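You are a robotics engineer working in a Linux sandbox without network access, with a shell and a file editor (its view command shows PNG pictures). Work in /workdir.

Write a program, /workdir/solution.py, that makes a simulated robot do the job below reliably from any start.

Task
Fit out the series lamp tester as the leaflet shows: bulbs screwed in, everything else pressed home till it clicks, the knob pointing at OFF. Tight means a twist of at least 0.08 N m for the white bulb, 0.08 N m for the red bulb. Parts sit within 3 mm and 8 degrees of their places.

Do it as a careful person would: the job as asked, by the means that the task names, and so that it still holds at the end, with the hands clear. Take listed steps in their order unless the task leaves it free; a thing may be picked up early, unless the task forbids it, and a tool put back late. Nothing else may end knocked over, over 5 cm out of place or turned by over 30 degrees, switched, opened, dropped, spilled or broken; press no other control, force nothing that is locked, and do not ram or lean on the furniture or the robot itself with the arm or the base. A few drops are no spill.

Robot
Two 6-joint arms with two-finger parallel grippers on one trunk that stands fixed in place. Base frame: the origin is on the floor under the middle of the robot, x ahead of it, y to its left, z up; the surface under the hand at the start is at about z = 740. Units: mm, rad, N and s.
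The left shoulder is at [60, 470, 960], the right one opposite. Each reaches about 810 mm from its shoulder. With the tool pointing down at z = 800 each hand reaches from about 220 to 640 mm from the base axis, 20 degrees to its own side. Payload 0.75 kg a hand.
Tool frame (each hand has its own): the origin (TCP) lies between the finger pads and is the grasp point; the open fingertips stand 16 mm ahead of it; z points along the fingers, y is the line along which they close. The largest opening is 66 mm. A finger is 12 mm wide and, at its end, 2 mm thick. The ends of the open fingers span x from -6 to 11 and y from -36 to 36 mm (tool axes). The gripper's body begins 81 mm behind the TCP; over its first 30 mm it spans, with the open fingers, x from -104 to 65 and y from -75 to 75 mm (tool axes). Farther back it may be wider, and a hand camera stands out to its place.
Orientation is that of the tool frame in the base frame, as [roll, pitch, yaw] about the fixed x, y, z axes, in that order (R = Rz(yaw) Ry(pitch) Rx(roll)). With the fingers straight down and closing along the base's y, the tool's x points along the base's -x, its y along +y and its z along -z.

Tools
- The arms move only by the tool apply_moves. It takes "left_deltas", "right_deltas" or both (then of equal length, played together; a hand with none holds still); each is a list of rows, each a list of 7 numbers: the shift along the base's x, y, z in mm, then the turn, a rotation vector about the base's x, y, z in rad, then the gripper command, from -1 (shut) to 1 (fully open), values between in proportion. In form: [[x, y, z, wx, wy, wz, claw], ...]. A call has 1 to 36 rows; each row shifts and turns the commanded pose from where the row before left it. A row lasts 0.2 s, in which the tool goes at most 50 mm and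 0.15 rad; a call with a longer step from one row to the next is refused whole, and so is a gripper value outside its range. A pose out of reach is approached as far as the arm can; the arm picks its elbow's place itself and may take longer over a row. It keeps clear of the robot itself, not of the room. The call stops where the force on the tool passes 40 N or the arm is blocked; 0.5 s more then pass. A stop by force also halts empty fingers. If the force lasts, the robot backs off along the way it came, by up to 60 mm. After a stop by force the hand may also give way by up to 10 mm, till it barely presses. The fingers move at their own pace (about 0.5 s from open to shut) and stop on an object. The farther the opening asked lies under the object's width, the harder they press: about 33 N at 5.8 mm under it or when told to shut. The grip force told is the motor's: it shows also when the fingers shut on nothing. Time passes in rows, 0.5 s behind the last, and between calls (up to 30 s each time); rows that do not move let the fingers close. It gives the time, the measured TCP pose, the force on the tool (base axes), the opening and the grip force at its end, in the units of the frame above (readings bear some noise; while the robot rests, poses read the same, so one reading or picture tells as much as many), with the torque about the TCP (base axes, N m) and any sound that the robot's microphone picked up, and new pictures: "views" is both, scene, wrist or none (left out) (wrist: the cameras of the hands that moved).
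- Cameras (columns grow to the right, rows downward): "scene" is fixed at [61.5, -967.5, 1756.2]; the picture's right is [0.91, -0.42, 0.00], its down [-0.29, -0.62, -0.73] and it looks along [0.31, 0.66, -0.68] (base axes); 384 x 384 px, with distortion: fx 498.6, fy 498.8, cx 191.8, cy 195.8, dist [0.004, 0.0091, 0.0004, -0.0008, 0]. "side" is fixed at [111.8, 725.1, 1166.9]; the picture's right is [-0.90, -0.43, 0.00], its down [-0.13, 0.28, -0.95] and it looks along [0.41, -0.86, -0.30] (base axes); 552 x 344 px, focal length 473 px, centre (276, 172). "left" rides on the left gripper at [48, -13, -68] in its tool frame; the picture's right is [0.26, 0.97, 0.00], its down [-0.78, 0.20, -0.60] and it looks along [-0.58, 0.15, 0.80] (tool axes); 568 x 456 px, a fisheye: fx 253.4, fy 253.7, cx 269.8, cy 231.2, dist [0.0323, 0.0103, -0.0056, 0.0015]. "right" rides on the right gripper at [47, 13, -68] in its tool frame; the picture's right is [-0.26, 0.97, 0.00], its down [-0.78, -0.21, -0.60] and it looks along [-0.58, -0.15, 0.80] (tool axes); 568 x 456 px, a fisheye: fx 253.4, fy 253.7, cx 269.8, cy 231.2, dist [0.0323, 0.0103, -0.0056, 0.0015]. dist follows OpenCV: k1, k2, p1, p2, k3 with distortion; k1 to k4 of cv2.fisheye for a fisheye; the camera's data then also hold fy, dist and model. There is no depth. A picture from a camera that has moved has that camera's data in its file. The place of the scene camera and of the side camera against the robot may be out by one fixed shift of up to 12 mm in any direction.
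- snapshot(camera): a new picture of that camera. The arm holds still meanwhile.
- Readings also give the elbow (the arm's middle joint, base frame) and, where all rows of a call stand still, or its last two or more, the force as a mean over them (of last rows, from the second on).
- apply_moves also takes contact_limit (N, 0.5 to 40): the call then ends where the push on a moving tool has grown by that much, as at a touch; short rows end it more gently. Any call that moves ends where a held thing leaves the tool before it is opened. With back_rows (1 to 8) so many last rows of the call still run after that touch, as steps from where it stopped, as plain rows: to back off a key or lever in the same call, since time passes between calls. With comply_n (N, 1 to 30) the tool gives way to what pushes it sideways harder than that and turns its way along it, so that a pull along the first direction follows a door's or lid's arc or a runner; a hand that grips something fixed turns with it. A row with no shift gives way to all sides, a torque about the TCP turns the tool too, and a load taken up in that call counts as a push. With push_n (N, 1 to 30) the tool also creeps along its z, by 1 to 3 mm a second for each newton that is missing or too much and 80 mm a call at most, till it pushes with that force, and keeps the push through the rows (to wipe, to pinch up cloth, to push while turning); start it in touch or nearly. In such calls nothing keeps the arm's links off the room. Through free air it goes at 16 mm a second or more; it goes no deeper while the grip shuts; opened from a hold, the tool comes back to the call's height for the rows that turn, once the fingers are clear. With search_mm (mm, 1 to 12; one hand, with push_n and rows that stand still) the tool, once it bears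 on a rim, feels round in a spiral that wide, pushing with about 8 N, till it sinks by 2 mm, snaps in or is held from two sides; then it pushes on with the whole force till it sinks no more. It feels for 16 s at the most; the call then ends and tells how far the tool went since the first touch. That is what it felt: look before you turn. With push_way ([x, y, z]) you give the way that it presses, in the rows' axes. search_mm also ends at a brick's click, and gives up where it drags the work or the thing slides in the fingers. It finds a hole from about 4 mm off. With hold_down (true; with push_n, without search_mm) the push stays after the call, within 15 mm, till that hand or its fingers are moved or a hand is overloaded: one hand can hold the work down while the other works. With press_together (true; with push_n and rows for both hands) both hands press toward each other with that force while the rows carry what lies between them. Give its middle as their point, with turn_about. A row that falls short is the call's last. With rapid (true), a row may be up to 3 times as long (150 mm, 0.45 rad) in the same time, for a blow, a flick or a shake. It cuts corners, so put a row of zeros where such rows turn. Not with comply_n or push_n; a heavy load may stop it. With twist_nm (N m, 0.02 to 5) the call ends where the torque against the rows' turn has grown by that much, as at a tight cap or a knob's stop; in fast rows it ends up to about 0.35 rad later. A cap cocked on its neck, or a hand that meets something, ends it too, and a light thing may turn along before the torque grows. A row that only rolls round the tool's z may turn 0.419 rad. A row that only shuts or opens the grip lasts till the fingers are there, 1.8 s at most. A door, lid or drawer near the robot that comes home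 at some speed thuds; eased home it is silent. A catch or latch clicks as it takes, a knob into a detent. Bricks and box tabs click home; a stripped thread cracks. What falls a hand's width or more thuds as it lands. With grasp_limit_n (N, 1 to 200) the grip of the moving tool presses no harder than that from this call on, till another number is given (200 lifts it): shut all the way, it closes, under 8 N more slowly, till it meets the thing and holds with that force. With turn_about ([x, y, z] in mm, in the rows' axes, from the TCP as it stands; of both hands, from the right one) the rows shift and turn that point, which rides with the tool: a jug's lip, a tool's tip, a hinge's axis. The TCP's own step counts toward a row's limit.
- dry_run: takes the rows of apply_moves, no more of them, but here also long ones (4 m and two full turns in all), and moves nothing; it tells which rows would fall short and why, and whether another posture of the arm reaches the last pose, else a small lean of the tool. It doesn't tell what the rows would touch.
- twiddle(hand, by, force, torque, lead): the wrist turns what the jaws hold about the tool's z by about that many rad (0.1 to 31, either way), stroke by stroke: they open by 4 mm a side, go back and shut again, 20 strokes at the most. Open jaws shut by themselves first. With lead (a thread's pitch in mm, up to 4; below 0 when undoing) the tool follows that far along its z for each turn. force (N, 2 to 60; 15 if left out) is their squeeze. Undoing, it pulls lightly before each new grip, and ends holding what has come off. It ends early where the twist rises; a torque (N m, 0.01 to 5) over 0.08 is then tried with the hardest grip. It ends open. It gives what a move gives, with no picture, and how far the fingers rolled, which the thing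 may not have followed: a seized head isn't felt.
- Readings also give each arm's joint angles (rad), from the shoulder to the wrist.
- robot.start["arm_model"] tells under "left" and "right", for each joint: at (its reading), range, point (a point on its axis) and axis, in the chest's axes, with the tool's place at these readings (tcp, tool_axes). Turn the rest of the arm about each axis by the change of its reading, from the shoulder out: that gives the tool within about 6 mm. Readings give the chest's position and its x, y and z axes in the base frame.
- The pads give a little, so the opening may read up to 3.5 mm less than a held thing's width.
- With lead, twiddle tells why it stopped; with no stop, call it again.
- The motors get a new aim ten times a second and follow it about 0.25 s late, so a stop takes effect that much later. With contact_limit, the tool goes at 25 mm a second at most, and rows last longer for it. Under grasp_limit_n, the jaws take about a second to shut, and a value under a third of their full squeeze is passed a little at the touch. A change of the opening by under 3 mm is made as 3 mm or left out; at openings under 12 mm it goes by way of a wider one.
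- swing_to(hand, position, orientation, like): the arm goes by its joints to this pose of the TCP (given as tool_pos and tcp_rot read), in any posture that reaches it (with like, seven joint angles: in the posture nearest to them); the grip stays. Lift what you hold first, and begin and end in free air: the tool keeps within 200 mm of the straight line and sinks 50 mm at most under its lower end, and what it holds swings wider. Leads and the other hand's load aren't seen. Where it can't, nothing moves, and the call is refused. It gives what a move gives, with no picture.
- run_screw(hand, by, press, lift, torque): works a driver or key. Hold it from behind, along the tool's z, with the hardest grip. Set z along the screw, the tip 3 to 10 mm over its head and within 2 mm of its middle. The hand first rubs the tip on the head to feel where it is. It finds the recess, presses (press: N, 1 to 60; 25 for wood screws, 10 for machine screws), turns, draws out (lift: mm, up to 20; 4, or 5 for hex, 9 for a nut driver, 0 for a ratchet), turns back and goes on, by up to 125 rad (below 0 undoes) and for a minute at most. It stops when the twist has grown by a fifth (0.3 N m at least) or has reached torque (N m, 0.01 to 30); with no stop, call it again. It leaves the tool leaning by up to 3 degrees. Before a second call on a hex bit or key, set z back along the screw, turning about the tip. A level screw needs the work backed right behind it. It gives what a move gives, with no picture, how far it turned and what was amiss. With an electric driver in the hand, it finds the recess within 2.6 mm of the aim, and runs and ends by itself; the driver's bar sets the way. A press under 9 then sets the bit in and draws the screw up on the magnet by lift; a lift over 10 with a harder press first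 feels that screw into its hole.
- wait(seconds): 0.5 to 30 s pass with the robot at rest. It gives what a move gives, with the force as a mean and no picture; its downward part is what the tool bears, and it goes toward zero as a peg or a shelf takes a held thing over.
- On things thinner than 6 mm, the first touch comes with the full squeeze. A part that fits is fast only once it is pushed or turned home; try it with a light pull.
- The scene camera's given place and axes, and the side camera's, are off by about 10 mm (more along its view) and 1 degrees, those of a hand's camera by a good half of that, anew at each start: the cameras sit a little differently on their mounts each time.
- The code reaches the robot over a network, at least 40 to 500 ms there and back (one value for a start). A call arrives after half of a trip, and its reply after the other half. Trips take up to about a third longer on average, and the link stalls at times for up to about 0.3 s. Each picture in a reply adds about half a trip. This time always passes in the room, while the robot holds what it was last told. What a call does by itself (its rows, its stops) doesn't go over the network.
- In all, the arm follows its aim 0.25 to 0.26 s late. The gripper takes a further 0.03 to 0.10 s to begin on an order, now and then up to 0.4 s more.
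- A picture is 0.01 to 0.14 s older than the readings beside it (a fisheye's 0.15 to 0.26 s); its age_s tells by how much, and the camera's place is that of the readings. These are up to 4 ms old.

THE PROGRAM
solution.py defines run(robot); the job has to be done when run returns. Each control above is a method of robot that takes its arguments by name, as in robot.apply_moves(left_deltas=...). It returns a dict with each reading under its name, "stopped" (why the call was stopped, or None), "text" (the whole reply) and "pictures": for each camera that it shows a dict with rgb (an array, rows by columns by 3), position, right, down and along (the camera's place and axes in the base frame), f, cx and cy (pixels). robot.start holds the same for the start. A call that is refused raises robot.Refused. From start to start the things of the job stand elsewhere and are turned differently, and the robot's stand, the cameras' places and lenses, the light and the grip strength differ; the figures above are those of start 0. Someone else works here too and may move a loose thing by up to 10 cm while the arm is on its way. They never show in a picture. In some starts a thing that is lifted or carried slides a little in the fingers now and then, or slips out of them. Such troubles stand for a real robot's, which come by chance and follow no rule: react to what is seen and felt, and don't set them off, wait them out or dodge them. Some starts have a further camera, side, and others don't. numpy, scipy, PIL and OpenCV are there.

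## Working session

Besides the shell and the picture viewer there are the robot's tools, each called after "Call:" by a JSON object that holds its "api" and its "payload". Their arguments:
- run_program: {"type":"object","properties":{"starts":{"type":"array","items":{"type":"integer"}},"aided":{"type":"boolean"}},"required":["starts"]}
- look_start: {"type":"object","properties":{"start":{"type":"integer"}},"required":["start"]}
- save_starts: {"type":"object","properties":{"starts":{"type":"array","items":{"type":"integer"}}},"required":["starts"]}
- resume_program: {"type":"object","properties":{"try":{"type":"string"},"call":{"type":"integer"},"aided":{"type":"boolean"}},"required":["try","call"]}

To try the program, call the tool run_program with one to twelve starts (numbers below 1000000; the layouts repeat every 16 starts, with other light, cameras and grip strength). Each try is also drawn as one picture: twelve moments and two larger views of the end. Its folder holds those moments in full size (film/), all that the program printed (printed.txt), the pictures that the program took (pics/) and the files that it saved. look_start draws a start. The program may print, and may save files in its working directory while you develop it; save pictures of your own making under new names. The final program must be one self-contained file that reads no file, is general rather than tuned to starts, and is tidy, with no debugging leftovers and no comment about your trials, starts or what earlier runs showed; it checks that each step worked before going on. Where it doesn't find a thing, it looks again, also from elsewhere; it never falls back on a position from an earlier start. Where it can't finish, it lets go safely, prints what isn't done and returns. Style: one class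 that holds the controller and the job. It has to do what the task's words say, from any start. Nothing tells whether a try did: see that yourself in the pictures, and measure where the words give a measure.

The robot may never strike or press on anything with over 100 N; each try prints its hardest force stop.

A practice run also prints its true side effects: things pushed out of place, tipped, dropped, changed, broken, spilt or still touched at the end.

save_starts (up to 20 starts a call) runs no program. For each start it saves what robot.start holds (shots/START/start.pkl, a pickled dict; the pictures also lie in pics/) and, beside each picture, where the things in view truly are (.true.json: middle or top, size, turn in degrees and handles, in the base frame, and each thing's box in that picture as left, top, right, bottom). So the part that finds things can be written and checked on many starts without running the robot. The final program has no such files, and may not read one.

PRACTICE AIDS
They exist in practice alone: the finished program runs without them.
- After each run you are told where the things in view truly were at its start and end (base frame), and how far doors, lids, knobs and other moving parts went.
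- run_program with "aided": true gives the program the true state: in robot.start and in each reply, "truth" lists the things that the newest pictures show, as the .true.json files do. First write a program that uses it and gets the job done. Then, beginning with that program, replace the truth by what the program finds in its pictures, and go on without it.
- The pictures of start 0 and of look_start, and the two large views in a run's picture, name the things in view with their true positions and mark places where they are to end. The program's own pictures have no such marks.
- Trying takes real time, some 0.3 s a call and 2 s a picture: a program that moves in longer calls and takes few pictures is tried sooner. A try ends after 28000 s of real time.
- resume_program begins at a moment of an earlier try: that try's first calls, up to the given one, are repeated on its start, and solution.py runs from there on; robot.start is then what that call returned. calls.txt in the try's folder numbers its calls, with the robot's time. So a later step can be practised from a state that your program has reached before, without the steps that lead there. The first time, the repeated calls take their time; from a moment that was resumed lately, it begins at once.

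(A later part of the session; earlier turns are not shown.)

Call:
{"api": "run_program", "payload": {"starts": [123,124,125,126,127,128,129,130], "aided": true}}

```text
start 123: the program ran to its end; ended at 1882 s after 890 calls; force stops 0; side effects: none; picture: runs/039_start123/film.png
truly, at the start (base frame, mm): white bulb middle [574.0, 333.0, 768.0], turned 177.0 degrees; red bulb middle [749.0, 302.0, 760.0], turned 106.0 degrees; china fuse carrier middle [630.0, -140.0, 768.0], turned -90.0 degrees; china fuse carrier middle [473.0, -165.0, 774.0], turned 116.0 degrees; yellow test capacitor middle [368.0, 448.0, 753.0], turned -36.0 degrees; blue test capacitor middle [485.0, 330.0, 764.0], turned -107.0 degrees; green test capacitor middle [324.0, 482.0, 758.0], turned -10.0 degrees; black shorting link middle [453.0, -256.0, 755.0], turned 7.0 degrees; black shorting link middle [655.0, -245.0, 755.0], turned 87.0 degrees; black shorting link middle [445.0, -181.0, 755.0], turned 24.0 degrees; regulator knob middle [583.0, -248.0, 758.0], turned -40.0 degrees; orange neon lens middle [638.0, -286.0, 748.0], turned 165.0 degrees; series lamp tester middle [560.0, 85.0, 782.0], turned -90.0 degrees; tester job board middle [560.0, 85.0, 753.0], turned -90.0 degrees
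truly, at the end (base frame, mm): white bulb middle [612.0, 199.0, 831.0], turned -37.0 degrees; red bulb middle [612.0, 124.0, 831.0], turned 12.0 degrees; china fuse carrier middle [611.0, 39.0, 810.0], turned -90.0 degrees; china fuse carrier middle [611.0, -31.0, 810.0], turned -90.0 degrees; yellow test capacitor middle [515.0, 209.0, 815.0], turned 23.0 degrees; blue test capacitor middle [515.0, 159.0, 815.0], turned 33.0 degrees; green test capacitor middle [515.0, 104.0, 815.0], turned 70.0 degrees; black shorting link middle [548.0, 39.0, 810.0], turned 90.0 degrees; black shorting link middle [478.0, 39.0, 810.0], turned 90.0 degrees; black shorting link middle [513.0, 39.0, 810.0], turned 90.0 degrees; regulator knob middle [506.0, -34.0, 802.0], turned -89.0 degrees; orange neon lens middle [564.0, 81.0, 801.0], turned 56.0 degrees; blue work t-shirt middle [527.0, -412.0, 784.0], its own corners (two of the hem, then the upper outer ends) [[434.0, -420.0, 743.0], [537.0, -394.0, 742.0], [446.0, -537.0, 752.0], [459.0, -353.0, 741.0]], the middle of its top edge [636.0, -443.0, 744.0], 12% lying open
#321 t682 TROUBLE the fingers did not close on it | F [-3.2 -2.1  1.6] 49.9  
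#334 t710 TROUBLE the fingers did not close on it | F [-4.3 -3.   1.8] 49.9  
#348 t739 TROUBLE: put down anyhow | F [ 7.1  3.2 -1.8] 32.0  
DONE MB 296 cpu 109 t 1882.1

start 124: the program ran to its end; ended at 1800 s after 840 calls; force stops 0; side effects: none; picture: runs/039_start124/film.png
truly, at the start (base frame, mm): white bulb middle [585.0, 360.0, 786.0], turned -90.0 degrees; red bulb middle [521.0, 452.0, 769.0], turned -165.0 degrees; china fuse carrier middle [418.0, -236.0, 757.0], turned -90.0 degrees; china fuse carrier middle [579.0, -208.0, 760.0], turned -57.0 degrees; yellow test capacitor middle [360.0, 507.0, 752.0], turned -146.0 degrees; blue test capacitor middle [351.0, 422.0, 755.0], turned -176.0 degrees; green test capacitor middle [277.0, 402.0, 758.0], turned 146.0 degrees; black shorting link middle [524.0, -120.0, 755.0], turned 51.0 degrees; black shorting link middle [635.0, -232.0, 749.0], turned 18.0 degrees; black shorting link middle [389.0, -127.0, 755.0], turned 45.0 degrees; regulator knob middle [485.0, -170.0, 758.0], turned -90.0 degrees; orange neon lens middle [630.0, -178.0, 757.0], turned 110.0 degrees; series lamp tester middle [510.0, 135.0, 782.0], turned -90.0 degrees; tester job board middle [510.0, 135.0, 753.0], turned -90.0 degrees; blue work t-shirt middle [477.0, -362.0, 784.0], its own corners (two of the hem, then the upper outer ends) [[383.0, -370.0, 743.0], [487.0, -344.0, 742.0], [396.0, -487.0, 752.0], [409.0, -303.0, 741.0]], the middle of its top edge [586.0, -394.0, 744.0], 12% lying open; yellow duster middle [572.0, 656.0, 764.0], its own corners [[624.0, 623.0, 741.0], [656.0, 723.0, 747.0], [565.0, 736.0, 770.0], [499.0, 511.0, 749.0]], 21% lying open
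truly, at the end (base frame, mm): white bulb middle [558.0, 252.0, 831.0], turned -89.0 degrees; red bulb middle [559.0, 177.0, 831.0], turned 28.0 degrees; china fuse carrier middle [560.0, 22.0, 811.0], turned 91.0 degrees; china fuse carrier middle [559.0, 92.0, 810.0], turned 91.0 degrees; yellow test capacitor middle [460.0, 260.0, 815.0], turned 70.0 degrees; blue test capacitor middle [461.0, 210.0, 816.0], turned -46.0 degrees; green test capacitor middle [462.0, 155.0, 815.0], turned 117.0 degrees; black shorting link middle [462.0, 90.0, 810.0], turned 90.0 degrees; black shorting link middle [427.0, 90.0, 810.0], turned 90.0 degrees; black shorting link middle [497.0, 91.0, 810.0], turned 91.0 degrees; regulator knob middle [455.0, 17.0, 802.0], turned -88.0 degrees; orange neon lens middle [512.0, 133.0, 801.0], turned 66.0 degrees; dark running coil middle [465.0, -570.0, 774.0], turned 0.0 degrees; blue work t-shirt middle [477.0, -362.0, 784.0], its own corners (two of the hem, then the upper outer ends) [[383.0, -370.0, 743.0], [487.0, -344.0, 742.0], [396.0, -487.0, 752.0], [409.0, -303.0, 741.0]], the middle of its top edge [586.0, -394.0, 744.0], 12% lying open
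#206 t416 TROUBLE it is no longer where it was | F [-2.9  4.   1. ] 45.9  
#663 t1367 TROUBLE it didn't find its socket | F [ 0.2  0.8 -0.1] 41.3  
DONE MB 298 cpu 112 t 1800.2

start 125: the program ran to its end; ended at 1567 s after 669 calls; force stops 0; side effects: none; picture: runs/039_start125/film.png
truly, at the start (base frame, mm): white bulb middle [585.0, 310.0, 786.0], turned -90.0 degrees; red bulb middle [614.0, 361.0, 768.0], turned -107.0 degrees; china fuse carrier middle [647.0, -158.0, 758.0], turned 0.0 degrees; china fuse carrier middle [395.0, -176.0, 760.0], turned 177.0 degrees; yellow test capacitor middle [316.0, 215.0, 752.0], turned 22.0 degrees; blue test capacitor middle [430.0, 337.0, 764.0], turned -109.0 degrees; green test capacitor middle [401.0, 412.0, 766.0], turned -30.0 degrees; black shorting link middle [559.0, -177.0, 755.0], turned 3.0 degrees; black shorting link middle [535.0, -252.0, 755.0], turned 157.0 degrees; black shorting link middle [485.0, -176.0, 755.0], turned -100.0 degrees; regulator knob middle [477.0, -266.0, 758.0], turned 100.0 degrees; orange neon lens middle [427.0, -247.0, 757.0], turned -97.0 degrees; series lamp tester middle [510.0, 85.0, 782.0], turned -90.0 degrees; tester job board middle [510.0, 85.0, 753.0], turned -90.0 degrees; blue work t-shirt middle [477.0, -412.0, 784.0], its own corners (two of the hem, then the upper outer ends) [[384.0, -420.0, 743.0], [487.0, -394.0, 742.0], [396.0, -537.0, 752.0], [409.0, -353.0, 741.0]], the middle of its top edge [586.0, -443.0, 744.0], 12% lying open
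truly, at the end (base frame, mm): white bulb middle [560.0, 202.0, 831.0], turned -125.0 degrees; red bulb middle [561.0, 127.0, 831.0], turned -17.0 degrees; china fuse carrier middle [561.0, -28.0, 810.0], turned 91.0 degrees; china fuse carrier middle [560.0, 42.0, 810.0], turned 91.0 degrees; yellow test capacitor middle [463.0, 211.0, 815.0], turned 174.0 degrees; blue test capacitor middle [463.0, 160.0, 815.0], turned -175.0 degrees; green test capacitor middle [464.0, 106.0, 815.0], turned 91.0 degrees; black shorting link middle [498.0, 41.0, 810.0], turned 91.0 degrees; black shorting link middle [428.0, 40.0, 810.0], turned 91.0 degrees; black shorting link middle [463.0, 41.0, 810.0], turned 91.0 degrees; regulator knob middle [456.0, -33.0, 802.0], turned -89.0 degrees; orange neon lens middle [513.0, 83.0, 801.0], turned -35.0 degrees; blue work t-shirt middle [477.0, -412.0, 784.0], its own corners (two of the hem, then the upper outer ends) [[384.0, -420.0, 743.0], [487.0, -394.0, 742.0], [396.0, -537.0, 752.0], [409.0, -353.0, 741.0]], the middle of its top edge [586.0, -443.0, 744.0], 12% lying open
DONE MB 297 cpu 74 t 1567.0

start 126: the program ran to its end; ended at 1817 s after 763 calls; force stops 0; side effects: none; picture: runs/039_start126/film.png
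truly, at the start (base frame, mm): white bulb middle [567.0, 397.0, 768.0], turned 59.0 degrees; red bulb middle [533.0, 468.0, 768.0], turned 82.0 degrees; china fuse carrier middle [435.0, -87.0, 763.0], turned -180.0 degrees; china fuse carrier middle [633.0, -241.0, 757.0], turned -90.0 degrees; yellow test capacitor middle [323.0, 277.0, 752.0], turned -150.0 degrees; blue test capacitor middle [354.0, 407.0, 755.0], turned 93.0 degrees; green test capacitor middle [404.0, 383.0, 767.0], turned 144.0 degrees; black shorting link middle [522.0, -142.0, 755.0], turned 86.0 degrees; black shorting link middle [438.0, -179.0, 755.0], turned 52.0 degrees; black shorting link middle [376.0, -145.0, 750.0], turned -85.0 degrees; regulator knob middle [500.0, -213.0, 758.0], turned -141.0 degrees; orange neon lens middle [388.0, -201.0, 757.0], turned -34.0 degrees; series lamp tester middle [510.0, 135.0, 782.0], turned -90.0 degrees; tester job board middle [510.0, 135.0, 753.0], turned -90.0 degrees; blue work t-shirt middle [477.0, -362.0, 784.0], its own corners (two of the hem, then the upper outer ends) [[383.0, -370.0, 743.0], [487.0, -344.0, 742.0], [396.0, -487.0, 752.0], [409.0, -303.0, 741.0]], the middle of its top edge [586.0, -394.0, 744.0], 12% lying open
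truly, at the end (base frame, mm): white bulb middle [560.0, 252.0, 831.0], turned 81.0 degrees; red bulb middle [561.0, 177.0, 831.0], turned -20.0 degrees; china fuse carrier middle [560.0, 92.0, 810.0], turned -89.0 degrees; china fuse carrier middle [560.0, 22.0, 810.0], turned -89.0 degrees; yellow test capacitor middle [463.0, 261.0, 815.0], turned 85.0 degrees; blue test capacitor middle [463.0, 210.0, 815.0], turned 41.0 degrees; green test capacitor middle [464.0, 155.0, 815.0], turned 66.0 degrees; black shorting link middle [463.0, 90.0, 810.0], turned 90.0 degrees; black shorting link middle [428.0, 90.0, 810.0], turned 91.0 degrees; black shorting link middle [498.0, 91.0, 810.0], turned 91.0 degrees; regulator knob middle [456.0, 17.0, 802.0], turned -89.0 degrees; orange neon lens middle [513.0, 133.0, 801.0], turned -33.0 degrees; blue work t-shirt middle [477.0, -362.0, 784.0], its own corners (two of the hem, then the upper outer ends) [[383.0, -370.0, 743.0], [487.0, -344.0, 742.0], [396.0, -487.0, 752.0], [409.0, -303.0, 741.0]], the middle of its top edge [586.0, -394.0, 744.0], 12% lying open; dark running coil middle [465.0, -570.0, 774.0], turned 0.0 degrees; bright starting coil middle [535.0, -570.0, 774.0], turned 0.0 degrees
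#416 t965 TROUBLE it is no longer where it was | F [-0.5 -0.4  1.2] 65.9  
DONE MB 284 cpu 95 t 1816.6

start 127: the program ran to its end; ended at 1550 s after 714 calls; force stops 0; side effects: none; picture: runs/039_start127/film.png
truly, at the start (base frame, mm): white bulb middle [585.0, 160.0, 786.0], turned -90.0 degrees; red bulb middle [545.0, 221.0, 768.0], turned -31.0 degrees; china fuse carrier middle [666.0, -296.0, 757.0], turned 17.0 degrees; china fuse carrier middle [527.0, -414.0, 760.0], turned -83.0 degrees; yellow test capacitor middle [316.0, 135.0, 752.0], turned 148.0 degrees; blue test capacitor middle [367.0, 142.0, 760.0], turned 130.0 degrees; green test capacitor middle [332.0, 242.0, 757.0], turned -120.0 degrees; black shorting link middle [457.0, -431.0, 754.0], turned -75.0 degrees; black shorting link middle [363.0, -301.0, 750.0], turned 40.0 degrees; black shorting link middle [509.0, -328.0, 755.0], turned 116.0 degrees; regulator knob middle [416.0, -349.0, 758.0], turned 12.0 degrees; orange neon lens middle [585.0, -330.0, 757.0], turned -23.0 degrees; series lamp tester middle [510.0, -65.0, 782.0], turned -90.0 degrees; tester job board middle [510.0, -65.0, 753.0], turned -90.0 degrees; blue work t-shirt middle [477.0, -562.0, 784.0], its own corners (two of the hem, then the upper outer ends) [[383.0, -570.0, 743.0], [487.0, -544.0, 742.0], [396.0, -687.0, 752.0], [409.0, -503.0, 741.0]], the middle of its top edge [586.0, -594.0, 744.0], 12% lying open
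truly, at the end (base frame, mm): white bulb middle [561.0, 51.0, 831.0], turned -90.0 degrees; red bulb middle [561.0, -24.0, 831.0], turned 136.0 degrees; china fuse carrier middle [561.0, -179.0, 810.0], turned 91.0 degrees; china fuse carrier middle [561.0, -109.0, 810.0], turned -89.0 degrees; yellow test capacitor middle [464.0, 60.0, 815.0], turned 95.0 degrees; blue test capacitor middle [464.0, 10.0, 815.0], turned 68.0 degrees; green test capacitor middle [465.0, -45.0, 815.0], turned 97.0 degrees; black shorting link middle [428.0, -110.0, 810.0], turned 91.0 degrees; black shorting link middle [498.0, -109.0, 810.0], turned 89.0 degrees; black shorting link middle [463.0, -110.0, 810.0], turned 90.0 degrees; regulator knob middle [456.0, -183.0, 802.0], turned -89.0 degrees; orange neon lens middle [514.0, -67.0, 801.0], turned -131.0 degrees; blue work t-shirt middle [477.0, -560.0, 780.0], its own corners (two of the hem, then the upper outer ends) [[383.0, -570.0, 742.0], [487.0, -544.0, 742.0], [397.0, -689.0, 752.0], [409.0, -503.0, 741.0]], the middle of its top edge [586.0, -594.0, 744.0], 12% lying open
DONE MB 323 cpu 75 t 1550.3

start 128: the program ran to its end; ended at 1918 s after 803 calls; force stops 0; side effects: none; picture: runs/039_start128/film.png
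truly, at the start (base frame, mm): white bulb middle [590.0, 219.0, 769.0], turned 25.0 degrees; red bulb middle [674.0, 241.0, 768.0], turned 176.0 degrees; china fuse carrier middle [670.0, -437.0, 757.0], turned -90.0 degrees; china fuse carrier middle [630.0, -365.0, 768.0], turned -90.0 degrees; yellow test capacitor middle [476.0, 185.0, 762.0], turned -76.0 degrees; blue test capacitor middle [415.0, 66.0, 760.0], turned 127.0 degrees; green test capacitor middle [389.0, 131.0, 757.0], turned 4.0 degrees; black shorting link middle [625.0, -310.0, 768.0], turned 12.0 degrees; black shorting link middle [443.0, -431.0, 753.0], turned -1.0 degrees; black shorting link middle [597.0, -407.0, 755.0], turned 175.0 degrees; regulator knob middle [501.0, -359.0, 758.0], turned -144.0 degrees; orange neon lens middle [526.0, -438.0, 748.0], turned 96.0 degrees; series lamp tester middle [560.0, -65.0, 782.0], turned -90.0 degrees; blue work t-shirt middle [527.0, -562.0, 784.0], its own corners (two of the hem, then the upper outer ends) [[433.0, -570.0, 743.0], [537.0, -544.0, 742.0], [446.0, -687.0, 752.0], [459.0, -503.0, 741.0]], the middle of its top edge [636.0, -594.0, 744.0], 12% lying open; tester job board middle [560.0, -65.0, 753.0], turned -90.0 degrees
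truly, at the end (base frame, mm): white bulb middle [612.0, 50.0, 831.0], turned 124.0 degrees; red bulb middle [612.0, -25.0, 831.0], turned -165.0 degrees; china fuse carrier middle [611.0, -180.0, 810.0], turned -90.0 degrees; china fuse carrier middle [611.0, -110.0, 810.0], turned -90.0 degrees; yellow test capacitor middle [514.0, 60.0, 815.0], turned 77.0 degrees; blue test capacitor middle [515.0, 10.0, 815.0], turned 98.0 degrees; green test capacitor middle [515.0, -45.0, 815.0], turned 105.0 degrees; black shorting link middle [548.0, -110.0, 810.0], turned 90.0 degrees; black shorting link middle [478.0, -110.0, 810.0], turned 91.0 degrees; black shorting link middle [513.0, -110.0, 810.0], turned 91.0 degrees; regulator knob middle [506.0, -183.0, 802.0], turned -92.0 degrees; orange neon lens middle [564.0, -68.0, 801.0], turned -120.0 degrees; blue work t-shirt middle [528.0, -560.0, 779.0], its own corners (two of the hem, then the upper outer ends) [[433.0, -570.0, 743.0], [537.0, -544.0, 742.0], [448.0, -689.0, 752.0], [459.0, -503.0, 741.0]], the middle of its top edge [636.0, -594.0, 744.0], 12% lying open
#197 t453 TROUBLE the fingers did not close on it | F [ 3.6  0.8 -1.9] 46.0  
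DONE MB 297 cpu 65 t 1918.1

start 129: the program ran to its end; ended at 24 s after 11 calls; force stops 0; side effects: none; picture: runs/039_start129/film.png
truly, at the start (base frame, mm): white bulb middle [721.0, 347.0, 760.0], turned -145.0 degrees; red bulb middle [729.0, 464.0, 760.0], turned 144.0 degrees; china fuse carrier middle [589.0, -275.0, 760.0], turned -105.0 degrees; china fuse carrier middle [575.0, -180.0, 760.0], turned 70.0 degrees; yellow test capacitor middle [362.0, 228.0, 752.0], turned 73.0 degrees; blue test capacitor middle [328.0, 353.0, 755.0], turned -57.0 degrees; green test capacitor middle [508.0, 439.0, 766.0], turned 57.0 degrees; black shorting link middle [469.0, -187.0, 755.0], turned -25.0 degrees; black shorting link middle [518.0, -240.0, 755.0], turned -160.0 degrees; black shorting link middle [653.0, -157.0, 746.0], turned 16.0 degrees; regulator knob middle [422.0, -264.0, 758.0], turned -64.0 degrees; orange neon lens middle [420.0, -220.0, 757.0], turned -90.0 degrees; series lamp tester middle [510.0, 85.0, 782.0], turned -90.0 degrees; tester job board middle [510.0, 85.0, 753.0], turned -90.0 degrees; blue work t-shirt middle [477.0, -412.0, 784.0], its own corners (two of the hem, then the upper outer ends) [[384.0, -420.0, 743.0], [487.0, -394.0, 742.0], [396.0, -537.0, 752.0], [409.0, -353.0, 741.0]], the middle of its top edge [586.0, -443.0, 744.0], 12% lying open; yellow duster middle [572.0, 606.0, 764.0], its own corners [[624.0, 573.0, 741.0], [656.0, 673.0, 747.0], [565.0, 686.0, 770.0], [499.0, 461.0, 749.0]], 21% lying open
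truly, at the end (base frame, mm): white bulb middle [721.0, 347.0, 760.0], turned -145.0 degrees; red bulb middle [729.0, 464.0, 760.0], turned 144.0 degrees; china fuse carrier middle [589.0, -275.0, 760.0], turned -105.0 degrees; china fuse carrier middle [575.0, -180.0, 760.0], turned 70.0 degrees; yellow test capacitor middle [362.0, 228.0, 752.0], turned 73.0 degrees; blue test capacitor middle [328.0, 353.0, 755.0], turned -57.0 degrees; green test capacitor middle [508.0, 439.0, 766.0], turned 57.0 degrees; black shorting link middle [469.0, -187.0, 755.0], turned -25.0 degrees; black shorting link middle [518.0, -240.0, 755.0], turned -160.0 degrees; black shorting link middle [653.0, -157.0, 746.0], turned 16.0 degrees; regulator knob middle [422.0, -264.0, 758.0], turned -64.0 degrees; orange neon lens middle [420.0, -220.0, 757.0], turned -90.0 degrees; blue work t-shirt middle [477.0, -412.0, 784.0], its own corners (two of the hem, then the upper outer ends) [[384.0, -420.0, 743.0], [487.0, -394.0, 742.0], [396.0, -537.0, 752.0], [409.0, -353.0, 741.0]], the middle of its top edge [586.0, -443.0, 744.0], 12% lying open; dark running coil middle [465.0, -620.0, 774.0], turned 0.0 degrees
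Not done: lens, knob, link, link, link, fuse, fuse, green capacitor, blue capacitor, yellow capacitor, red bulINCOMPLETE MB 251 cpu 2 t 24.0

start 130: the program ran to its end; ended at 1821 s after 861 calls; force stops 0; side effects: none; picture: runs/039_start130/film.png
truly, at the start (base frame, mm): white bulb middle [681.0, 154.0, 759.0], turned -28.0 degrees; red bulb middle [613.0, 267.0, 768.0], turned -144.0 degrees; china fuse carrier middle [651.0, -351.0, 757.0], turned 0.0 degrees; china fuse carrier middle [542.0, -368.0, 763.0], turned -175.0 degrees; yellow test capacitor middle [328.0, 87.0, 752.0], turned 55.0 degrees; blue test capacitor middle [507.0, 160.0, 764.0], turned -59.0 degrees; green test capacitor middle [290.0, 262.0, 758.0], turned 6.0 degrees; black shorting link middle [606.0, -429.0, 754.0], turned 1.0 degrees; black shorting link middle [358.0, -419.0, 746.0], turned 105.0 degrees; black shorting link middle [370.0, -354.0, 751.0], turned 46.0 degrees; regulator knob middle [440.0, -438.0, 754.0], turned -90.0 degrees; orange neon lens middle [526.0, -455.0, 748.0], turned -150.0 degrees; series lamp tester middle [510.0, -65.0, 782.0], turned -90.0 degrees; tester job board middle [510.0, -65.0, 753.0], turned -90.0 degrees
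truly, at the end (base frame, mm): white bulb middle [558.0, 53.0, 831.0], turned -60.0 degrees; red bulb middle [559.0, -22.0, 831.0], turned 120.0 degrees; china fuse carrier middle [561.0, -177.0, 810.0], turned -89.0 degrees; china fuse carrier middle [560.0, -107.0, 810.0], turned -89.0 degrees; yellow test capacitor middle [461.0, 61.0, 815.0], turned 84.0 degrees; blue test capacitor middle [462.0, 11.0, 815.0], turned 140.0 degrees; green test capacitor middle [463.0, -44.0, 815.0], turned 102.0 degrees; black shorting link middle [427.0, -109.0, 810.0], turned 91.0 degrees; black shorting link middle [462.0, -109.0, 810.0], turned 90.0 degrees; black shorting link middle [497.0, -108.0, 810.0], turned 92.0 degrees; regulator knob middle [456.0, -182.0, 802.0], turned -91.0 degrees; orange neon lens middle [512.0, -66.0, 801.0], turned -143.0 degrees; blue work t-shirt middle [477.0, -561.0, 782.0], its own corners (two of the hem, then the upper outer ends) [[383.0, -570.0, 743.0], [487.0, -544.0, 742.0], [396.0, -687.0, 752.0], [409.0, -503.0, 741.0]], the middle of its top edge [586.0, -594.0, 744.0], 12% lying open
#89 t199 TROUBLE: put down anyhow | F [ 2.8  0.7 -2.8] 16.7  
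#363 t731 TROUBLE the fingers did not close on it | F [-0.9 -0.2  1.4] 66.0  
#392 t818 TROUBLE it didn't find its socket | F [-6.5 -0.9 -0.5] 58.8  
#438 t916 TROUBLE it is no longer where it was | F [-1.8 -2.6  1.3] 35.0  
#540 t1126 TROUBLE it slipped out of the fingers | F [-1.2 -1.2 -2.8] 0.0 stopped in row 5 (left hand): the heDONE MB 296 cpu 89 t 1821.4
```

```bash
cd /workdir; cat runs/039_start129/log.txt | cut -c1-300; cat runs/039_start129/calls.txt | cut -c1-250; ls runs/039_start129 runs/039_start129/pics; cat m1.py
```

```text
Stopped: out of reach.
Not done: lens, knob, link, link, link, fuse, fuse, green capacitor, blue capacitor, yellow capacitor, red bulb, white bulb
INCOMPLETE MB 251 cpu 2 t 24.0
1 4.7 s apply_moves
2 8.5 s apply_moves
3 10.1 s apply_moves
4 10.5 s snapshot
5 12.1 s apply_moves
6 12.4 s snapshot
7 14.0 s apply_moves
8 14.4 s snapshot
9 18.5 s apply_moves
10 18.8 s snapshot
11 24.0 s apply_moves
runs/039_start129:
calls.pkl
calls.txt
film
film.png
log.txt
pics
printed.txt
solution.py

runs/039_start129/pics:
000_left.json
000_left.png
000_right.json
000_right.png
000_scene.json
000_scene.png
000_side.json
000_side.png
005_left.json
005_left.png
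007_left.json
007_left.png
010_left.json
010_left.png
012_left.json
012_left.png
import sys,glob,cv2,numpy as np
run=sys.argv[1]; lo,hi=map(int,sys.argv[2:4]); cols=int(sys.argv[4]) if len(sys.argv)>4 else 5
fs=sorted((int(f.split('/')[-1].split('_')[0]),f) for f in glob.glob(f'runs/{run}/pics/*.png'))
fs=[(n,f) for n,f in fs if lo<=n<=hi]
w=1400//cols; h=int(w*456/568); ims=[]
for n,f in fs:
    im=cv2.resize(cv2.imread(f),(w,h),interpolation=cv2.INTER_AREA); cv2.putText(im,str(n),(3,15),0,0.5,(0,255,255),1); ims.append(im)
while len(ims)%cols: ims.append(0*ims[0])
cv2.imwrite('v/a.png',np.vstack([np.hstack(ims[i:i+cols]) for i in range(0,len(ims),cols)]))
```

```bash
cd /workdir; cat src/f_vision.py
```

```text
# ---------------------------------------------------------------- seeing

def tones(rgb):
    """Hue as two log ratios, and log brightness."""
    v = np.log(np.maximum(rgb, 0) + 12.0)
    return np.stack([v[..., 0] - v[..., 1], v[..., 2] - v[..., 1], v.mean(-1)], -1)


def mismatch(tone, paint):
    """The squared distance of tones from a paint, in units of its spread."""
    p, light = PAINTS[paint], tone[..., 2]
    warmer = WARMER_IN_SHADE[paint] * np.maximum(4.1 - light, 0)
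    a, b = tone[..., 0] - p[..., 0] - warmer, tone[..., 1] - p[..., 1] + warmer
    c, s = np.cos(p[..., 2]), np.sin(p[..., 2])
    hue = (((a * c + b * s) / p[..., 3]) ** 2 + ((b * c - a * s) / p[..., 4]) ** 2) / np.maximum(5.0 - light, 1) ** 2
    return hue + (np.maximum(p[..., 5] - light, 0) / 0.12) ** 2 + (np.maximum(light - p[..., 6], 0) / 0.1) ** 2


def likeness(tone, paint, slack=1.0):
    """How well tones suit a paint, from 0 to 1."""
    return 1 / (1 + (mismatch(tone, paint) / (12 * slack ** 2)) ** 2)


def density(tone, paint):
    """How likely tones are for a paint; china may also mirror a coloured light."""
    def matt(paint):
        p = PAINTS[paint]
        return 0.16 / (1 + mismatch(tone, paint) / 6) ** 4 / (p[..., 3] * p[..., 4] * (p[..., 6] - p[..., 5] + 0.3))

    return matt(paint) + (0.15 * (paint == CHINA) * matt(SHEEN) if np.any(paint == CHINA) else 0)


def sample(image, uv):
    flat = uv.reshape(-1, 2).astype(np.float32)
    n, depth = len(flat), image.shape[2:]
    grid = np.resize(flat, (n // 1024 + 1, 1024, 2))
    return cv2.remap(image, grid, None, cv2.INTER_LINEAR).reshape(-1, *depth)[:n].reshape(uv.shape[:-1] + depth)


class View:
    """One picture of a hand's camera, with the camera's pose."""

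    def __init__(self, rgb, lens, camera, fingers, gain):
        self.raw, self.lens, self.camera, self.fingers = rgb, lens, camera, fingers
        self.hidden = (cv2.dilate(fingers, np.ones((7, 7), np.uint8)) > 0) | lens.rim
        self.balance(gain)

    def balance(self, gain):
        self.image = np.uint16(cv2.GaussianBlur(self.raw * np.float32(64 * np.asarray(gain)), (0, 0), 0.6))

    @property
    def eye(self):
        return self.camera[:3, 3]

    def project(self, P):
        return self.lens.project((P - self.eye) @ self.camera[:3, :3])

    def rays(self, uv):
        return self.lens.rays(uv) @ self.camera[:3, :3].T

    def sees(self, uv):
        u, v = np.round(uv[..., 0]).astype(int), np.round(uv[..., 1]).astype(int)
        ok = (u >= 0) & (u < self.lens.width) & (v >= 0) & (v < self.lens.height)
        ok[ok] = ~self.hidden[v[ok], u[ok]]
        return ok

    def colours(self, uv):
        return sample(self.image, uv) / np.float32(64)

    def cast(self, things, uv):
        """Depth, thing, piece and paint behind each pixel; `things` lists (solid, pose)."""
        rays = self.rays(uv)
        depth, (thing, piece, paint) = np.full(len(uv), np.inf), np.full((3, len(uv)), -1)
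        for k, (solid, T) in enumerate(things):
            d, i, p = solid.cast((self.eye - T[:3, 3]) @ T[:3, :3], rays @ T[:3, :3])
            first = d < depth
            depth[first], thing[first], piece[first], paint[first] = d[first], k, i[first], p[first]
        return depth, thing, piece, paint

    def normals(self, P, ways):
        uv = self.project(P)
        return uv, unit(self.project(P + 0.01 * ways) - uv)[:, ::-1] * [1, -1]

    def edges(self, things, reach, spacing=3.0, slack=1.0):
        """Find the outline of the first of `things` near where it should be; the others may hide it."""
        solid, T = things[0]
        P, ways, owner = solid.outline((self.eye - T[:3, 3]) @ T[:3, :3], spacing / self.lens.f[0])
        P = apply(T, P)
        uv, normal = self.normals(P, ways @ T[:3, :3].T)
        ok = self.sees(uv)
        P, uv, normal, owner = P[ok], uv[ok], normal[ok], owner[ok]
        _, thing, piece, paint = self.cast(things, np.r_[uv - 0.7 * normal, uv + 0.7 * normal])
        own, paint = ((thing == 0) & (piece == np.tile(owner, 2))).reshape(2, -1), paint.reshape(2, -1)
        ok = own.any(0) & ((paint[0] != paint[1]) | (thing.reshape(2, -1) != 0).any(0))
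        flip = ~own[0]
        normal[flip], paint[:, flip] = -normal[flip], paint[::-1, flip]
        return Edges(self, P[ok], uv[ok], normal[ok], paint[0, ok], paint[1, ok], reach, slack)


class Edges:
    """Model points and, across each, the places in the picture that look like its edge."""

    def __init__(self, view, P, uv, normal, inner, outer, reach, slack):
        self.P, self.uv, self.normal, self.view = P, uv, normal, view
        t = np.arange(-reach - 3, reach + 4)
        line = uv[:, None] + t[:, None] * normal[:, None]
        along = normal[:, None, ::-1] * [0.6, -0.6]
        c = (view.colours(line + along) + view.colours(line - along)) / 2
        slope = np.linalg.norm(c[:, 2:] - c[:, :-2], axis=-1)[:, 1:-1]
        before, here, after = slope[:, :-2], slope[:, 1:-1], slope[:, 2:]
        a, b = c[:, 1:-5], c[:, 5:-1]
        step = np.linalg.norm(b - a, axis=-1) / (np.linalg.norm(a + b, axis=-1) / 2 + 30)
        seen = view.sees(line)
        i, j = np.nonzero((here >= before) & (here > after) & (step > 0.06) & seen[:, 1:-5] & seen[:, 5:-1])
        a, b = tones(a[i, j]), tones(b[i, j])
        suits = likeness(a, inner[i], slack)
        beyond = np.where(outer[i] >= 0, likeness(b, outer[i], slack), 0.8)
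        beyond *= np.clip(1.3 - likeness(b, inner[i], slack) / (suits + 0.02), 0.1, 1)
        score = np.zeros(here.shape)
        score[i, j] = np.clip(step[i, j] / 0.25, 0, 1) * np.sqrt(suits * beyond)
        shift = (before - after) / np.minimum(2 * (before - 2 * here + after), -1e-6)
        best = np.argsort(-score, 1)[:, :3]
        self.score = np.take_along_axis(score, best, 1)
        self.offset = np.take_along_axis(t[3:-3] + np.clip(shift, -0.5, 0.5), best, 1)

    def jacobian(self, pivot):
        g = np.stack([((self.view.project(self.P + 0.01 * e) - self.uv) * self.normal).sum(1) for e in np.eye(3)], 1) * 100
        return np.c_[g, np.cross(self.P - pivot, g)]


def agreement(offset, score, moved, scale):
    """For each model point: its best edge's weight and offset, were the point moved so."""
    w = score / (1 + ((offset - moved[..., None]) / scale) ** 2) ** 2
    best = w.argmax(-1)[..., None]
    return np.take_along_axis(w, best, -1)[..., 0], np.take_along_axis(np.broadcast_to(offset, w.shape), best, -1)[..., 0]


def align(edge_sets, pivot, prior, pull, scales, start=None):
    """The nudge about `pivot` that lays model edges on seen ones, held toward `pull` by the weights `prior`.

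    Also gives the information from the edges alone and the share of them that was found."""
    J = np.concatenate([e.jacobian(pivot) for e in edge_sets])
    offset, score = (np.concatenate([getattr(e, name) for e in edge_sets]) for name in ("offset", "score"))
    x = np.zeros(6) if start is None else start
    for scale in scales:
        w, target = agreement(offset, score, J @ x, scale)
        w = w / (4 * scale ** 2)
        H = J.T @ (J * w[:, None])
        x = np.linalg.solve(H + prior, J.T @ (w * target) + prior @ pull)
    return x, H, agreement(offset, score, J @ x, 1.5)[0].sum() / (len(J) + 5)


def weights(shift, angle):
    """Information of a pose known to so many mm and rad."""
    return np.diag(np.r_[np.ones(3) / np.square(shift), np.ones(3) / np.square(angle)])


def moved(T, pivot, x):
    return shifted(turned_about(T, pivot, x[3:]), x[:3])


def locate_camera(view, things, landmarks, shift, angle):
    """Correct the view's camera by so many of the first `things`, from a pose good to about `shift` and `angle`."""
    guess, prior = view.camera, weights(shift, angle)
    reach = int(np.clip(3 * view.lens.f[0] * np.hypot(angle, shift / 200), 4, 36))
    slack = 1.0 if reach < 10 else 1.6
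    while True:
        sets = [view.edges(things[k:] + things[:k], reach, 3.0 if reach < 10 else 7.0, slack) for k in range(landmarks)]
        count, start = sum(len(edges.P) for edges in sets), None
        if count < 30:
            view.camera = guess
            return np.zeros((6, 6)), 0.0
        if reach > 12:
            turns = np.stack(combinations(*[np.linspace(-1, 1, 15) * reach / view.lens.f[0]] * 3), -1)
            few = slice(None, None, count // 250 + 1)
            votes = sum(agreement(e.offset[few], e.score[few], turns @ e.jacobian(view.eye)[few, 3:].T, reach / 6)[0].sum(1) for e in sets)
            start = np.r_[0, 0, 0, turns[votes.argmax()]]
        scales = np.geomspace(reach / 3.5, max(reach / 12, 0.6), 10)
        x, H, found = align(sets, view.eye, prior, difference(view.camera, guess), scales, start)
        view.camera = nudged(view.camera, -x)
        if reach <= 3:
            return H, found
        reach = max(3, reach // 3)


def locate_mount(lens, mount, shots):
    """The camera's pose on the hand, from (picture, opening) pairs that show the fingers against something light."""
    given = mount
    for reach in (48, 32, 16, 8, 4, 3):
        sets = []
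        for rgb, gap in shots:
            view = View(rgb, lens, mount, np.zeros(rgb.shape[:2], np.uint8), 1.0)
            mask = finger_mask(lens, mount, gap)
            P, ways = finger_edges(gap)
            uv, normal = view.normals(P, ways)
            ok = view.sees(uv + 4 * normal) & view.sees(uv - 4 * normal)
            P, uv, normal = P[ok], uv[ok], normal[ok]
            a, b = (mask[tuple(np.round(uv + s * normal).astype(int).T[::-1])] for s in (-1.6, 1.6))
            normal[b > a] *= -1
            ok = a != b
            sets.append(Edges(view, P[ok], uv[ok], normal[ok], np.full(ok.sum(), BLACK), np.full(ok.sum(), -1), reach, 2.0))
        x, _, found = align(sets, mount[:3, 3], weights(6, 0.015), difference(mount, given), np.geomspace(reach, reach / 6, 10))
        mount = nudged(mount, -x)
    return mount, found


def plan_view(view, solid, height):
    """The rough pose of the bench in a view whose camera is given in the robot's frame, and how well it matches."""
    cell, paints = 4.0, (CREAM, CREAM, RED, BLUE, GREEN, YELLOW, BOARD)
    x, y = np.meshgrid(np.arange(50, 1100, cell), np.arange(-750, 750, cell), indexing="ij")
    uv = view.project(np.stack([x, y, np.full_like(x, height + PLATE)], -1))
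    tone, seen = tones(view.colours(uv)), view.sees(uv)
    maps = [cv2.GaussianBlur(np.float32(likeness(tone, paint, 1.5) * seen), (0, 0), 1.5) for paint in paints]
    u, v = combinations(*[np.arange(-50, 51) * cell] * 2)
    best = 0.0, None
    for yaw in np.radians(np.arange(-32, 33, 4)):
        top = solid.cast(np.array([0, 0, 1e5]), unit(np.c_[u, v, np.full_like(u, PLATE - 1e5)] @ rot_z(yaw)))[2].reshape(101, 101)
        score = 0
        for paint, seen_paint in zip(paints, maps):
            mask = top == paint
            template = np.float32(mask / max(mask.sum(), 1) - ~mask / (~mask).sum())
            score = score + np.sqrt(cv2.filter2D(seen_paint, -1, template, borderType=cv2.BORDER_CONSTANT).clip(0)) / len(paints)
        k = score.argmax()
        if score.flat[k] > best[0]:
            best = score.flat[k], pose(rot_z(yaw), [x.flat[k], y.flat[k], height])
    return best


def white_balance(view, things, casts):
    """Balance the view by the plate and the board in it; `casts` gathers the camera's colour cast over its pictures."""
    uv = view.lens.pixels[::8, ::8].reshape(-1, 2)
    uv = uv[view.sees(uv)]
    paint, colours, exposures = view.cast(things, uv)[3], sample(view.raw, uv), []
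    for which, wanted in ((CREAM, [215, 202, 167]), (BOARD, [132, 108, 73])):
        if (paint == which).sum() > 80:
            seen = np.median(colours[paint == which], 0)
            gain = np.log(wanted / np.maximum(seen, 1))
            exposures.append(gain[1])
            if seen.max() < 235:
                casts.append(gain - gain[1])
    gain = np.exp(np.median(casts or [np.zeros(3)], 0) + np.clip(np.mean(exposures or [0]), -0.3, 0.3))
    view.balance(gain)
    return gain
```

```bash
cd /workdir; python3 m1.py 039_start129 1 20 2; cat src/i_arm.py; cat src/a_kin.py; cat dev.py
```

```text
# ---------------------------------------------------------------- the arms

class Arm:
    """What is known of one arm: where its tool truly is, in the bench's frame, for given readings.

    The state is filtered from sightings of the bench: the base's pose, the joints' zeros, the tool's seat, the joints' scales."""

    SPREAD = np.r_[15, 15, 10, 0.01, 0.01, 0.03, [0.03] * 6, 0.7, 0.7, 1.0, [0.005] * 3, [0.003] * 6]
    REST = np.array([0, 0.4, 1.2, 0, 1.0, 0])

    def __init__(self, name, start):
        self.name, self.side = name, 1 if name == "left" else -1
        self.chain = Chain(start["arm_model"][name], np.array(start["chest position"]))
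        picture = start["pictures"][name]
        self.lens, self.gain, self.casts = Lens(picture), np.ones(3), []
        self.mount = self.given_mount = inv(read_pose(start, name)) @ camera_pose(picture)
        self.aim, self.way, self.opening = read_pose(start, name), np.zeros(6), 66.0
        self.body, self.masks = body_points(self.side), {}
        self.load, self.hold, self.rival_holds, self.width, self.origin = None, None, [], 0.0, None
        self.anchor(at(-500, 0, -TABLE_HEIGHT))

    def anchor(self, base):
        """Begin afresh from a rough pose of the robot's base in the bench's frame."""
        self.rough, self.state, self.doubt, self.last = base, np.zeros(24), np.diag(self.SPREAD ** 2), self.REST

    def loosen(self):
        self.doubt = self.doubt + np.diag(np.r_[1, 1, 0, 0, 0, 0.006 ** 2, np.zeros(18)])

    def frames(self, state):
        return moved(self.rough, np.zeros(3), state[:6]), nudged(np.eye(4), state[12:18])

    def true_posture(self, reading, state=None):
        state = self.state if state is None else state
        return reading + state[6:12] + state[18:] * (reading - self.REST)

    def read_posture(self, q):
        return self.REST + (q - self.REST - self.state[6:12]) / (1 + self.state[18:])

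    def tool(self, q, state=None):
        base, seat = self.frames(self.state if state is None else state)
        return base @ self.chain.forward(q) @ seat

    def posture(self, T):
        base, seat = self.frames(self.state)
        return self.chain.inverse(inv(base) @ T @ inv(seat))

    def margin(self, q):
        return self.chain.margin(self.read_posture(q))

    def camera(self, reading, state):
        """The camera's pose at these joint readings, and its slopes by the state."""
        poses = [self.tool(self.true_posture(reading, s), s) @ self.mount for s in state + np.r_[np.zeros((1, 24)), 1e-5 * np.eye(24)]]
        return poses[0], np.stack([difference(T, poses[0]) for T in poses[1:]], 1) * 1e5

    def expect(self, reading):
        """Where the camera should be, and the covariance of that."""
        travel = np.abs(reading - self.last).sum()
        self.doubt = self.doubt + np.diag(np.r_[[0.002] * 2, np.zeros(4), [2e-7 * travel] * 6, np.zeros(12)])
        self.last = reading
        T, J = self.camera(reading, self.state)
        return T, J @ self.doubt @ J.T

    def learn(self, reading, camera, information):
        noise = 4 * np.linalg.inv(information + weights(50, 0.3)) + np.linalg.inv(weights(0.2, 0.001))
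        state = self.state
        for _ in range(3):
            T, J = self.camera(reading, state)
            K = self.doubt @ J.T @ np.linalg.inv(J @ self.doubt @ J.T + noise)
            state = self.state + K @ (difference(camera, T) + J @ (state - self.state))
        self.state, self.doubt = state, self.doubt - K @ J @ self.doubt
        self.doubt = (self.doubt + self.doubt.T) / 2

    def fingers(self, gap):
        if round(gap) not in self.masks:
            self.masks[round(gap)] = finger_mask(self.lens, self.mount, round(gap))
        return self.masks[round(gap)]


def read_pose(reply, name):
    return pose(Rotation.from_euler("xyz", reply[name + "_tcp_rot"]).as_matrix(), reply[name + "_tool_pos"])


def camera_pose(picture):
    R = np.c_[picture["right"], picture["down"], picture["along"]]
    return pose(Rotation.from_matrix(R).as_matrix(), picture["position"])
"""Fits out the series lamp tester: lens, knob, links, fuses, capacitors and bulbs, in the leaflet's order.

The hands' cameras tie each arm to a model of the tester, and find the loose parts by their paints and outlines. Each part
is taken (and set down on the way, where it lies the wrong way round), felt into its socket, and pressed till it clicks
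or screwed till it is tight. Lengths are in mm, angles in rad, forces in N."""
from contextlib import suppress
from typing import NamedTuple

import cv2
import numpy as np
from scipy import ndimage
from scipy.spatial.transform import Rotation

# ---------------------------------------------------------------- geometry

EX, EY, EZ = np.eye(3)


def unit(v):
    v = np.asarray(v, float)
    return v / np.maximum(np.linalg.norm(v, axis=-1, keepdims=True), 1e-12)


def turn(w):
    """Rotation matrix of a rotation vector."""
    return cv2.Rodrigues(np.asarray(w, float))[0]


def rotvec(R):
    return Rotation.from_matrix(R[:3, :3]).as_rotvec()


def pose(R=np.eye(3), p=np.zeros(3)):
    T = np.zeros(np.broadcast_shapes(np.shape(R)[:-2], np.shape(p)[:-1]) + (4, 4))
    T[..., :3, :3], T[..., :3, 3], T[..., 3, 3] = R, p, 1
    return T


def at(*p):
    return pose(p=np.array(p, float))


def inv(T):
    R = np.swapaxes(T[..., :3, :3], -1, -2)
    return pose(R, -(R @ T[..., :3, 3:])[..., 0])


def apply(T, pts):
    """The points under a pose, or under each of a stack of poses."""
    origin = T[..., :3, 3]
    return pts @ np.swapaxes(T[..., :3, :3], -1, -2) + (origin[..., None, :] if np.ndim(pts) > 1 else origin)


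def shifted(T, d):
    return pose(T[..., :3, :3], T[..., :3, 3] + d)


def nudged(T, x):
    """T shifted by x[:3] and turned about its origin by x[3:], in its parent's axes."""
    return pose(turn(x[3:]) @ T[:3, :3], T[:3, 3] + x[:3])


def difference(A, B):
    """The nudge that takes B to A."""
    return np.r_[A[:3, 3] - B[:3, 3], rotvec(A[:3, :3] @ B[:3, :3].T)]


def turned_about(T, point, w):
    R = turn(w)
    return pose(R @ T[:3, :3], point + R @ (T[:3, 3] - point))


def frame(z, x_hint):
    """Axes with the given z, and x as near to the hint as possible."""
    z = unit(z)
    x = np.asarray(x_hint, float) - z * np.dot(x_hint, z)
    if np.linalg.norm(x) < 1e-6:
        x = np.cross(z, EY if abs(z[1]) < 0.9 else EX)
    x = unit(x)
    return np.c_[x, np.cross(z, x), z]


def angle_between(a, b):
    return float(np.arccos(np.clip(np.dot(unit(a), unit(b)), -1, 1)))


def rot(axis, a):
    """The rotation about a coordinate axis (0, 1 or 2), for an angle or an array of angles."""
    R = np.zeros(np.shape(a) + (3, 3))
    i, j = (axis + 1) % 3, (axis + 2) % 3
    R[..., axis, axis], R[..., i, i], R[..., j, j], R[..., j, i], R[..., i, j] = 1, np.cos(a), np.cos(a), np.sin(a), -np.sin(a)
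    return R


def rot_x(a):
    return rot(0, a)


def rot_y(a):
    return rot(1, a)


def rot_z(a):
    return rot(2, a)


def combinations(*values):
    return [g.ravel() for g in np.meshgrid(*values, indexing="ij")]


def around(n):
    return np.arange(n) * 2 * np.pi / n


def score_of(entry):
    return entry[-1]


class Chain:
    """Kinematics of one arm: waist, shoulder, elbow and a three-axis wrist. Takes stacks of postures and poses."""

    JOINTS = [0, 1, 3, 4, 5, 6]
    UPPER, BEND, FORE, HAND = np.hypot(300.0, 60.0), np.arctan2(60.0, 300.0), 300.0, 199.75

    def __init__(self, model, chest):
        self.shoulder = np.array(model["point"][1]) + chest
        self.sign = np.sign(model["axis"][0][2])
        self.low, self.high = np.array(model["range"])[self.JOINTS].T

    def forward(self, q):
        q, s = np.moveaxis(q, -1, 0), self.sign
        waist = rot_z(s * q[0])
        upper, fore = waist @ rot_y(q[1] + self.BEND), waist @ rot_y(q[1] + q[2])
        R = fore @ rot_z(s * q[3]) @ rot_y(q[4]) @ rot_z(s * q[5])
        return pose(R, self.shoulder + self.UPPER * upper[..., 2] + self.FORE * fore[..., 2] + self.HAND * R[..., 2])

    def inverse(self, T):
        """The posture with the elbow up and the wrist bent down; out of reach, the arm is straight."""
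        s = self.sign
        w = T[..., :3, 3] - self.HAND * T[..., :3, 2] - self.shoulder
        c = np.clip(((w * w).sum(-1) - self.UPPER ** 2 - self.FORE ** 2) / (2 * self.UPPER * self.FORE), -1, 1)
        bend, waist = np.arccos(c), np.arctan2(w[..., 1], w[..., 0])
        upper = np.arctan2(np.hypot(w[..., 0], w[..., 1]), w[..., 2]) - np.arctan2(self.FORE * np.sin(bend), self.UPPER + self.FORE * c)
        M = rot_y(-upper - bend) @ rot_z(-waist) @ T[..., :3, :3]
        return np.stack([s * waist, upper - self.BEND, bend + self.BEND, s * np.arctan2(M[..., 1, 2], M[..., 0, 2]),
                         np.arccos(np.clip(M[..., 2, 2], -1, 1)), s * np.arctan2(M[..., 2, 1], -M[..., 2, 0])], -1)

    def margin(self, q):
        """How far, in rad, a posture is from the joints' ends, from a straight elbow and from a straight wrist."""
        limits = np.minimum(q - self.low, self.high - q).min(-1) - 0.03
        return np.minimum(limits, np.minimum(q[..., 2] - self.BEND - 0.3, q[..., 4] - 0.2))

    def lag(self, q, way):
        """How far a joint's aim is ahead of it when it has last moved that way: by its sag and by its friction."""
        elbow = 0.65 * np.sin(q[1] + q[2]) + 0.25 * self.forward(q)[:3, 2] @ rot_z(self.sign * q[0]) @ EX
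        loads = np.array([0, 1.1 * np.sin(q[1] + self.BEND) + elbow, elbow, 0, 0, 0])
        return way * (np.array([0.003, 0.003, 0.002, 0.003, 0.002, 0.003]) + 0.0065 * np.abs(loads)) - 0.015 * loads
import glob,pickle,json,sys,os
open('/tmp/src_all.py','w').write(''.join(open(f).read() for f in sorted(glob.glob('/workdir/src/[a-z]_*.py')))+open('/workdir/tap.py').read()); exec(compile(open('/tmp/src_all.py').read(),'/tmp/src_all.py','exec'))
from mon import mon
np.set_printoptions(suppress=True,linewidth=200,precision=2)
def campose(p):
    R=np.c_[p['right'],p['down'],p['along']]; U,_,V=np.linalg.svd(R); return pose(U@V,p['position'])
def toolpose(r,h): return pose(Rotation.from_euler('xyz',r[h+'_tcp_rot']).as_matrix(),r[h+'_tool_pos'])
def snaps(run): return [e for e in pickle.load(open(f'/workdir/runs/{run}/log.pkl','rb')) if e[0]=='snap']
def ortho(pic,T,z,x0,x1,y0,y1,s):
    L=Lens(pic); X,Y=np.meshgrid(np.arange(x1,x0,-1/s),np.arange(y1,y0,-1/s),indexing='ij')
    uv=L.project(apply(inv(T),np.stack([X,Y,X*0+z],-1))).astype(np.float32)
    return cv2.remap(pic['rgb'][...,::-1].copy(),uv[...,0],uv[...,1],cv2.INTER_CUBIC)
def calls(run):
    out=[]
    with open(f'/workdir/runs/{run}/calls.pkl','rb') as f:
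        while True:
            try: e=pickle.load(f)
            except (EOFError,pickle.UnpicklingError): return out
            if e[2] and e[2].get('pictures'):
                for p in e[2]['pictures'].values(): p['rgb']=cv2.imdecode(np.frombuffer(p['rgb'],np.uint8),1)
            out.append(e)
class Done(BaseException): pass
class Replay:
    class Refused(Exception): pass
    def __init__(s,run,stop=10**9):
        s.c=[e for e in calls(run) if e[0]!='note']; s.start=s.c[0][2]; s.n=0; s.stop=stop
    def note(s,*a): pass
    def __getattr__(s,name):
        def call(**kw):
            s.n+=1
            if s.n>=min(len(s.c),s.stop): raise Done()
            assert s.c[s.n][0]==name,(s.n,name,s.c[s.n][0]); return s.c[s.n][2]
        return call
def loadviews(run):
    lens={h:Lens(p) for h,p in calls1(run)['pictures'].items() if h in('left','right')}; V=[]
    for h,png,cam,f,gain,found in pickle.load(open(f'/workdir/runs/{run}/views.pkl','rb')):
        v=View(cv2.imdecode(np.frombuffer(png,np.uint8),1),lens[h],cam,np.unpackbits(f).reshape(456,568),gain); v.hand=h; v.found=found; V.append(v)
    return V
def calls1(run):
    e=pickle.load(open(f'/workdir/runs/{run}/calls.pkl','rb'))[2]
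    for p in e['pictures'].values(): p['rgb']=cv2.imdecode(np.frombuffer(p['rgb'],np.uint8),1)
    return e
def draw(v,things,s=1,box=None,only=None):
    im=cv2.resize(np.clip(v.image/64,0,255).astype(np.uint8)[...,::-1],None,fx=s,fy=s,interpolation=cv2.INTER_CUBIC)
    for k in (range(len(things)) if only is None else only):
        e=v.edges([things[k]]+things[:k]+things[k+1:],2,3.0 if s<3 else 2.0)
        for u in e.uv: cv2.circle(im,tuple(int(round((c+.5)*s-.5)) for c in u),0 if s<3 else 1,(255,0,255),-1)
    if box is not None:
        c,r=box; u,w=v.project(np.array(c,float)); im=cv2.getRectSubPix(im,(2*r*s,2*r*s),((u+.5)*s,(w+.5)*s))
    return im
def shots(run,by=None,lo=0,hi=10**9):
    """the snaps of a replayed run (rp.py)"""
    lens={h:Lens(p) for h,p in calls1(run)['pictures'].items() if h in('left','right')}
    with open(f'/workdir/runs/{run}/snaps.pkl','rb') as f:
        while True:
            try: s=pickle.load(f)
            except EOFError: return
            if lo<=s['n']<=hi and (by is None or by in s['by']):
                L=lens[s['hand']]; s['view']=View(cv2.imdecode(np.frombuffer(s['png'],np.uint8),1),L,s['camera'],finger_mask(L,s['mount'],round(s['gap'])),s['gain']); yield s
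```

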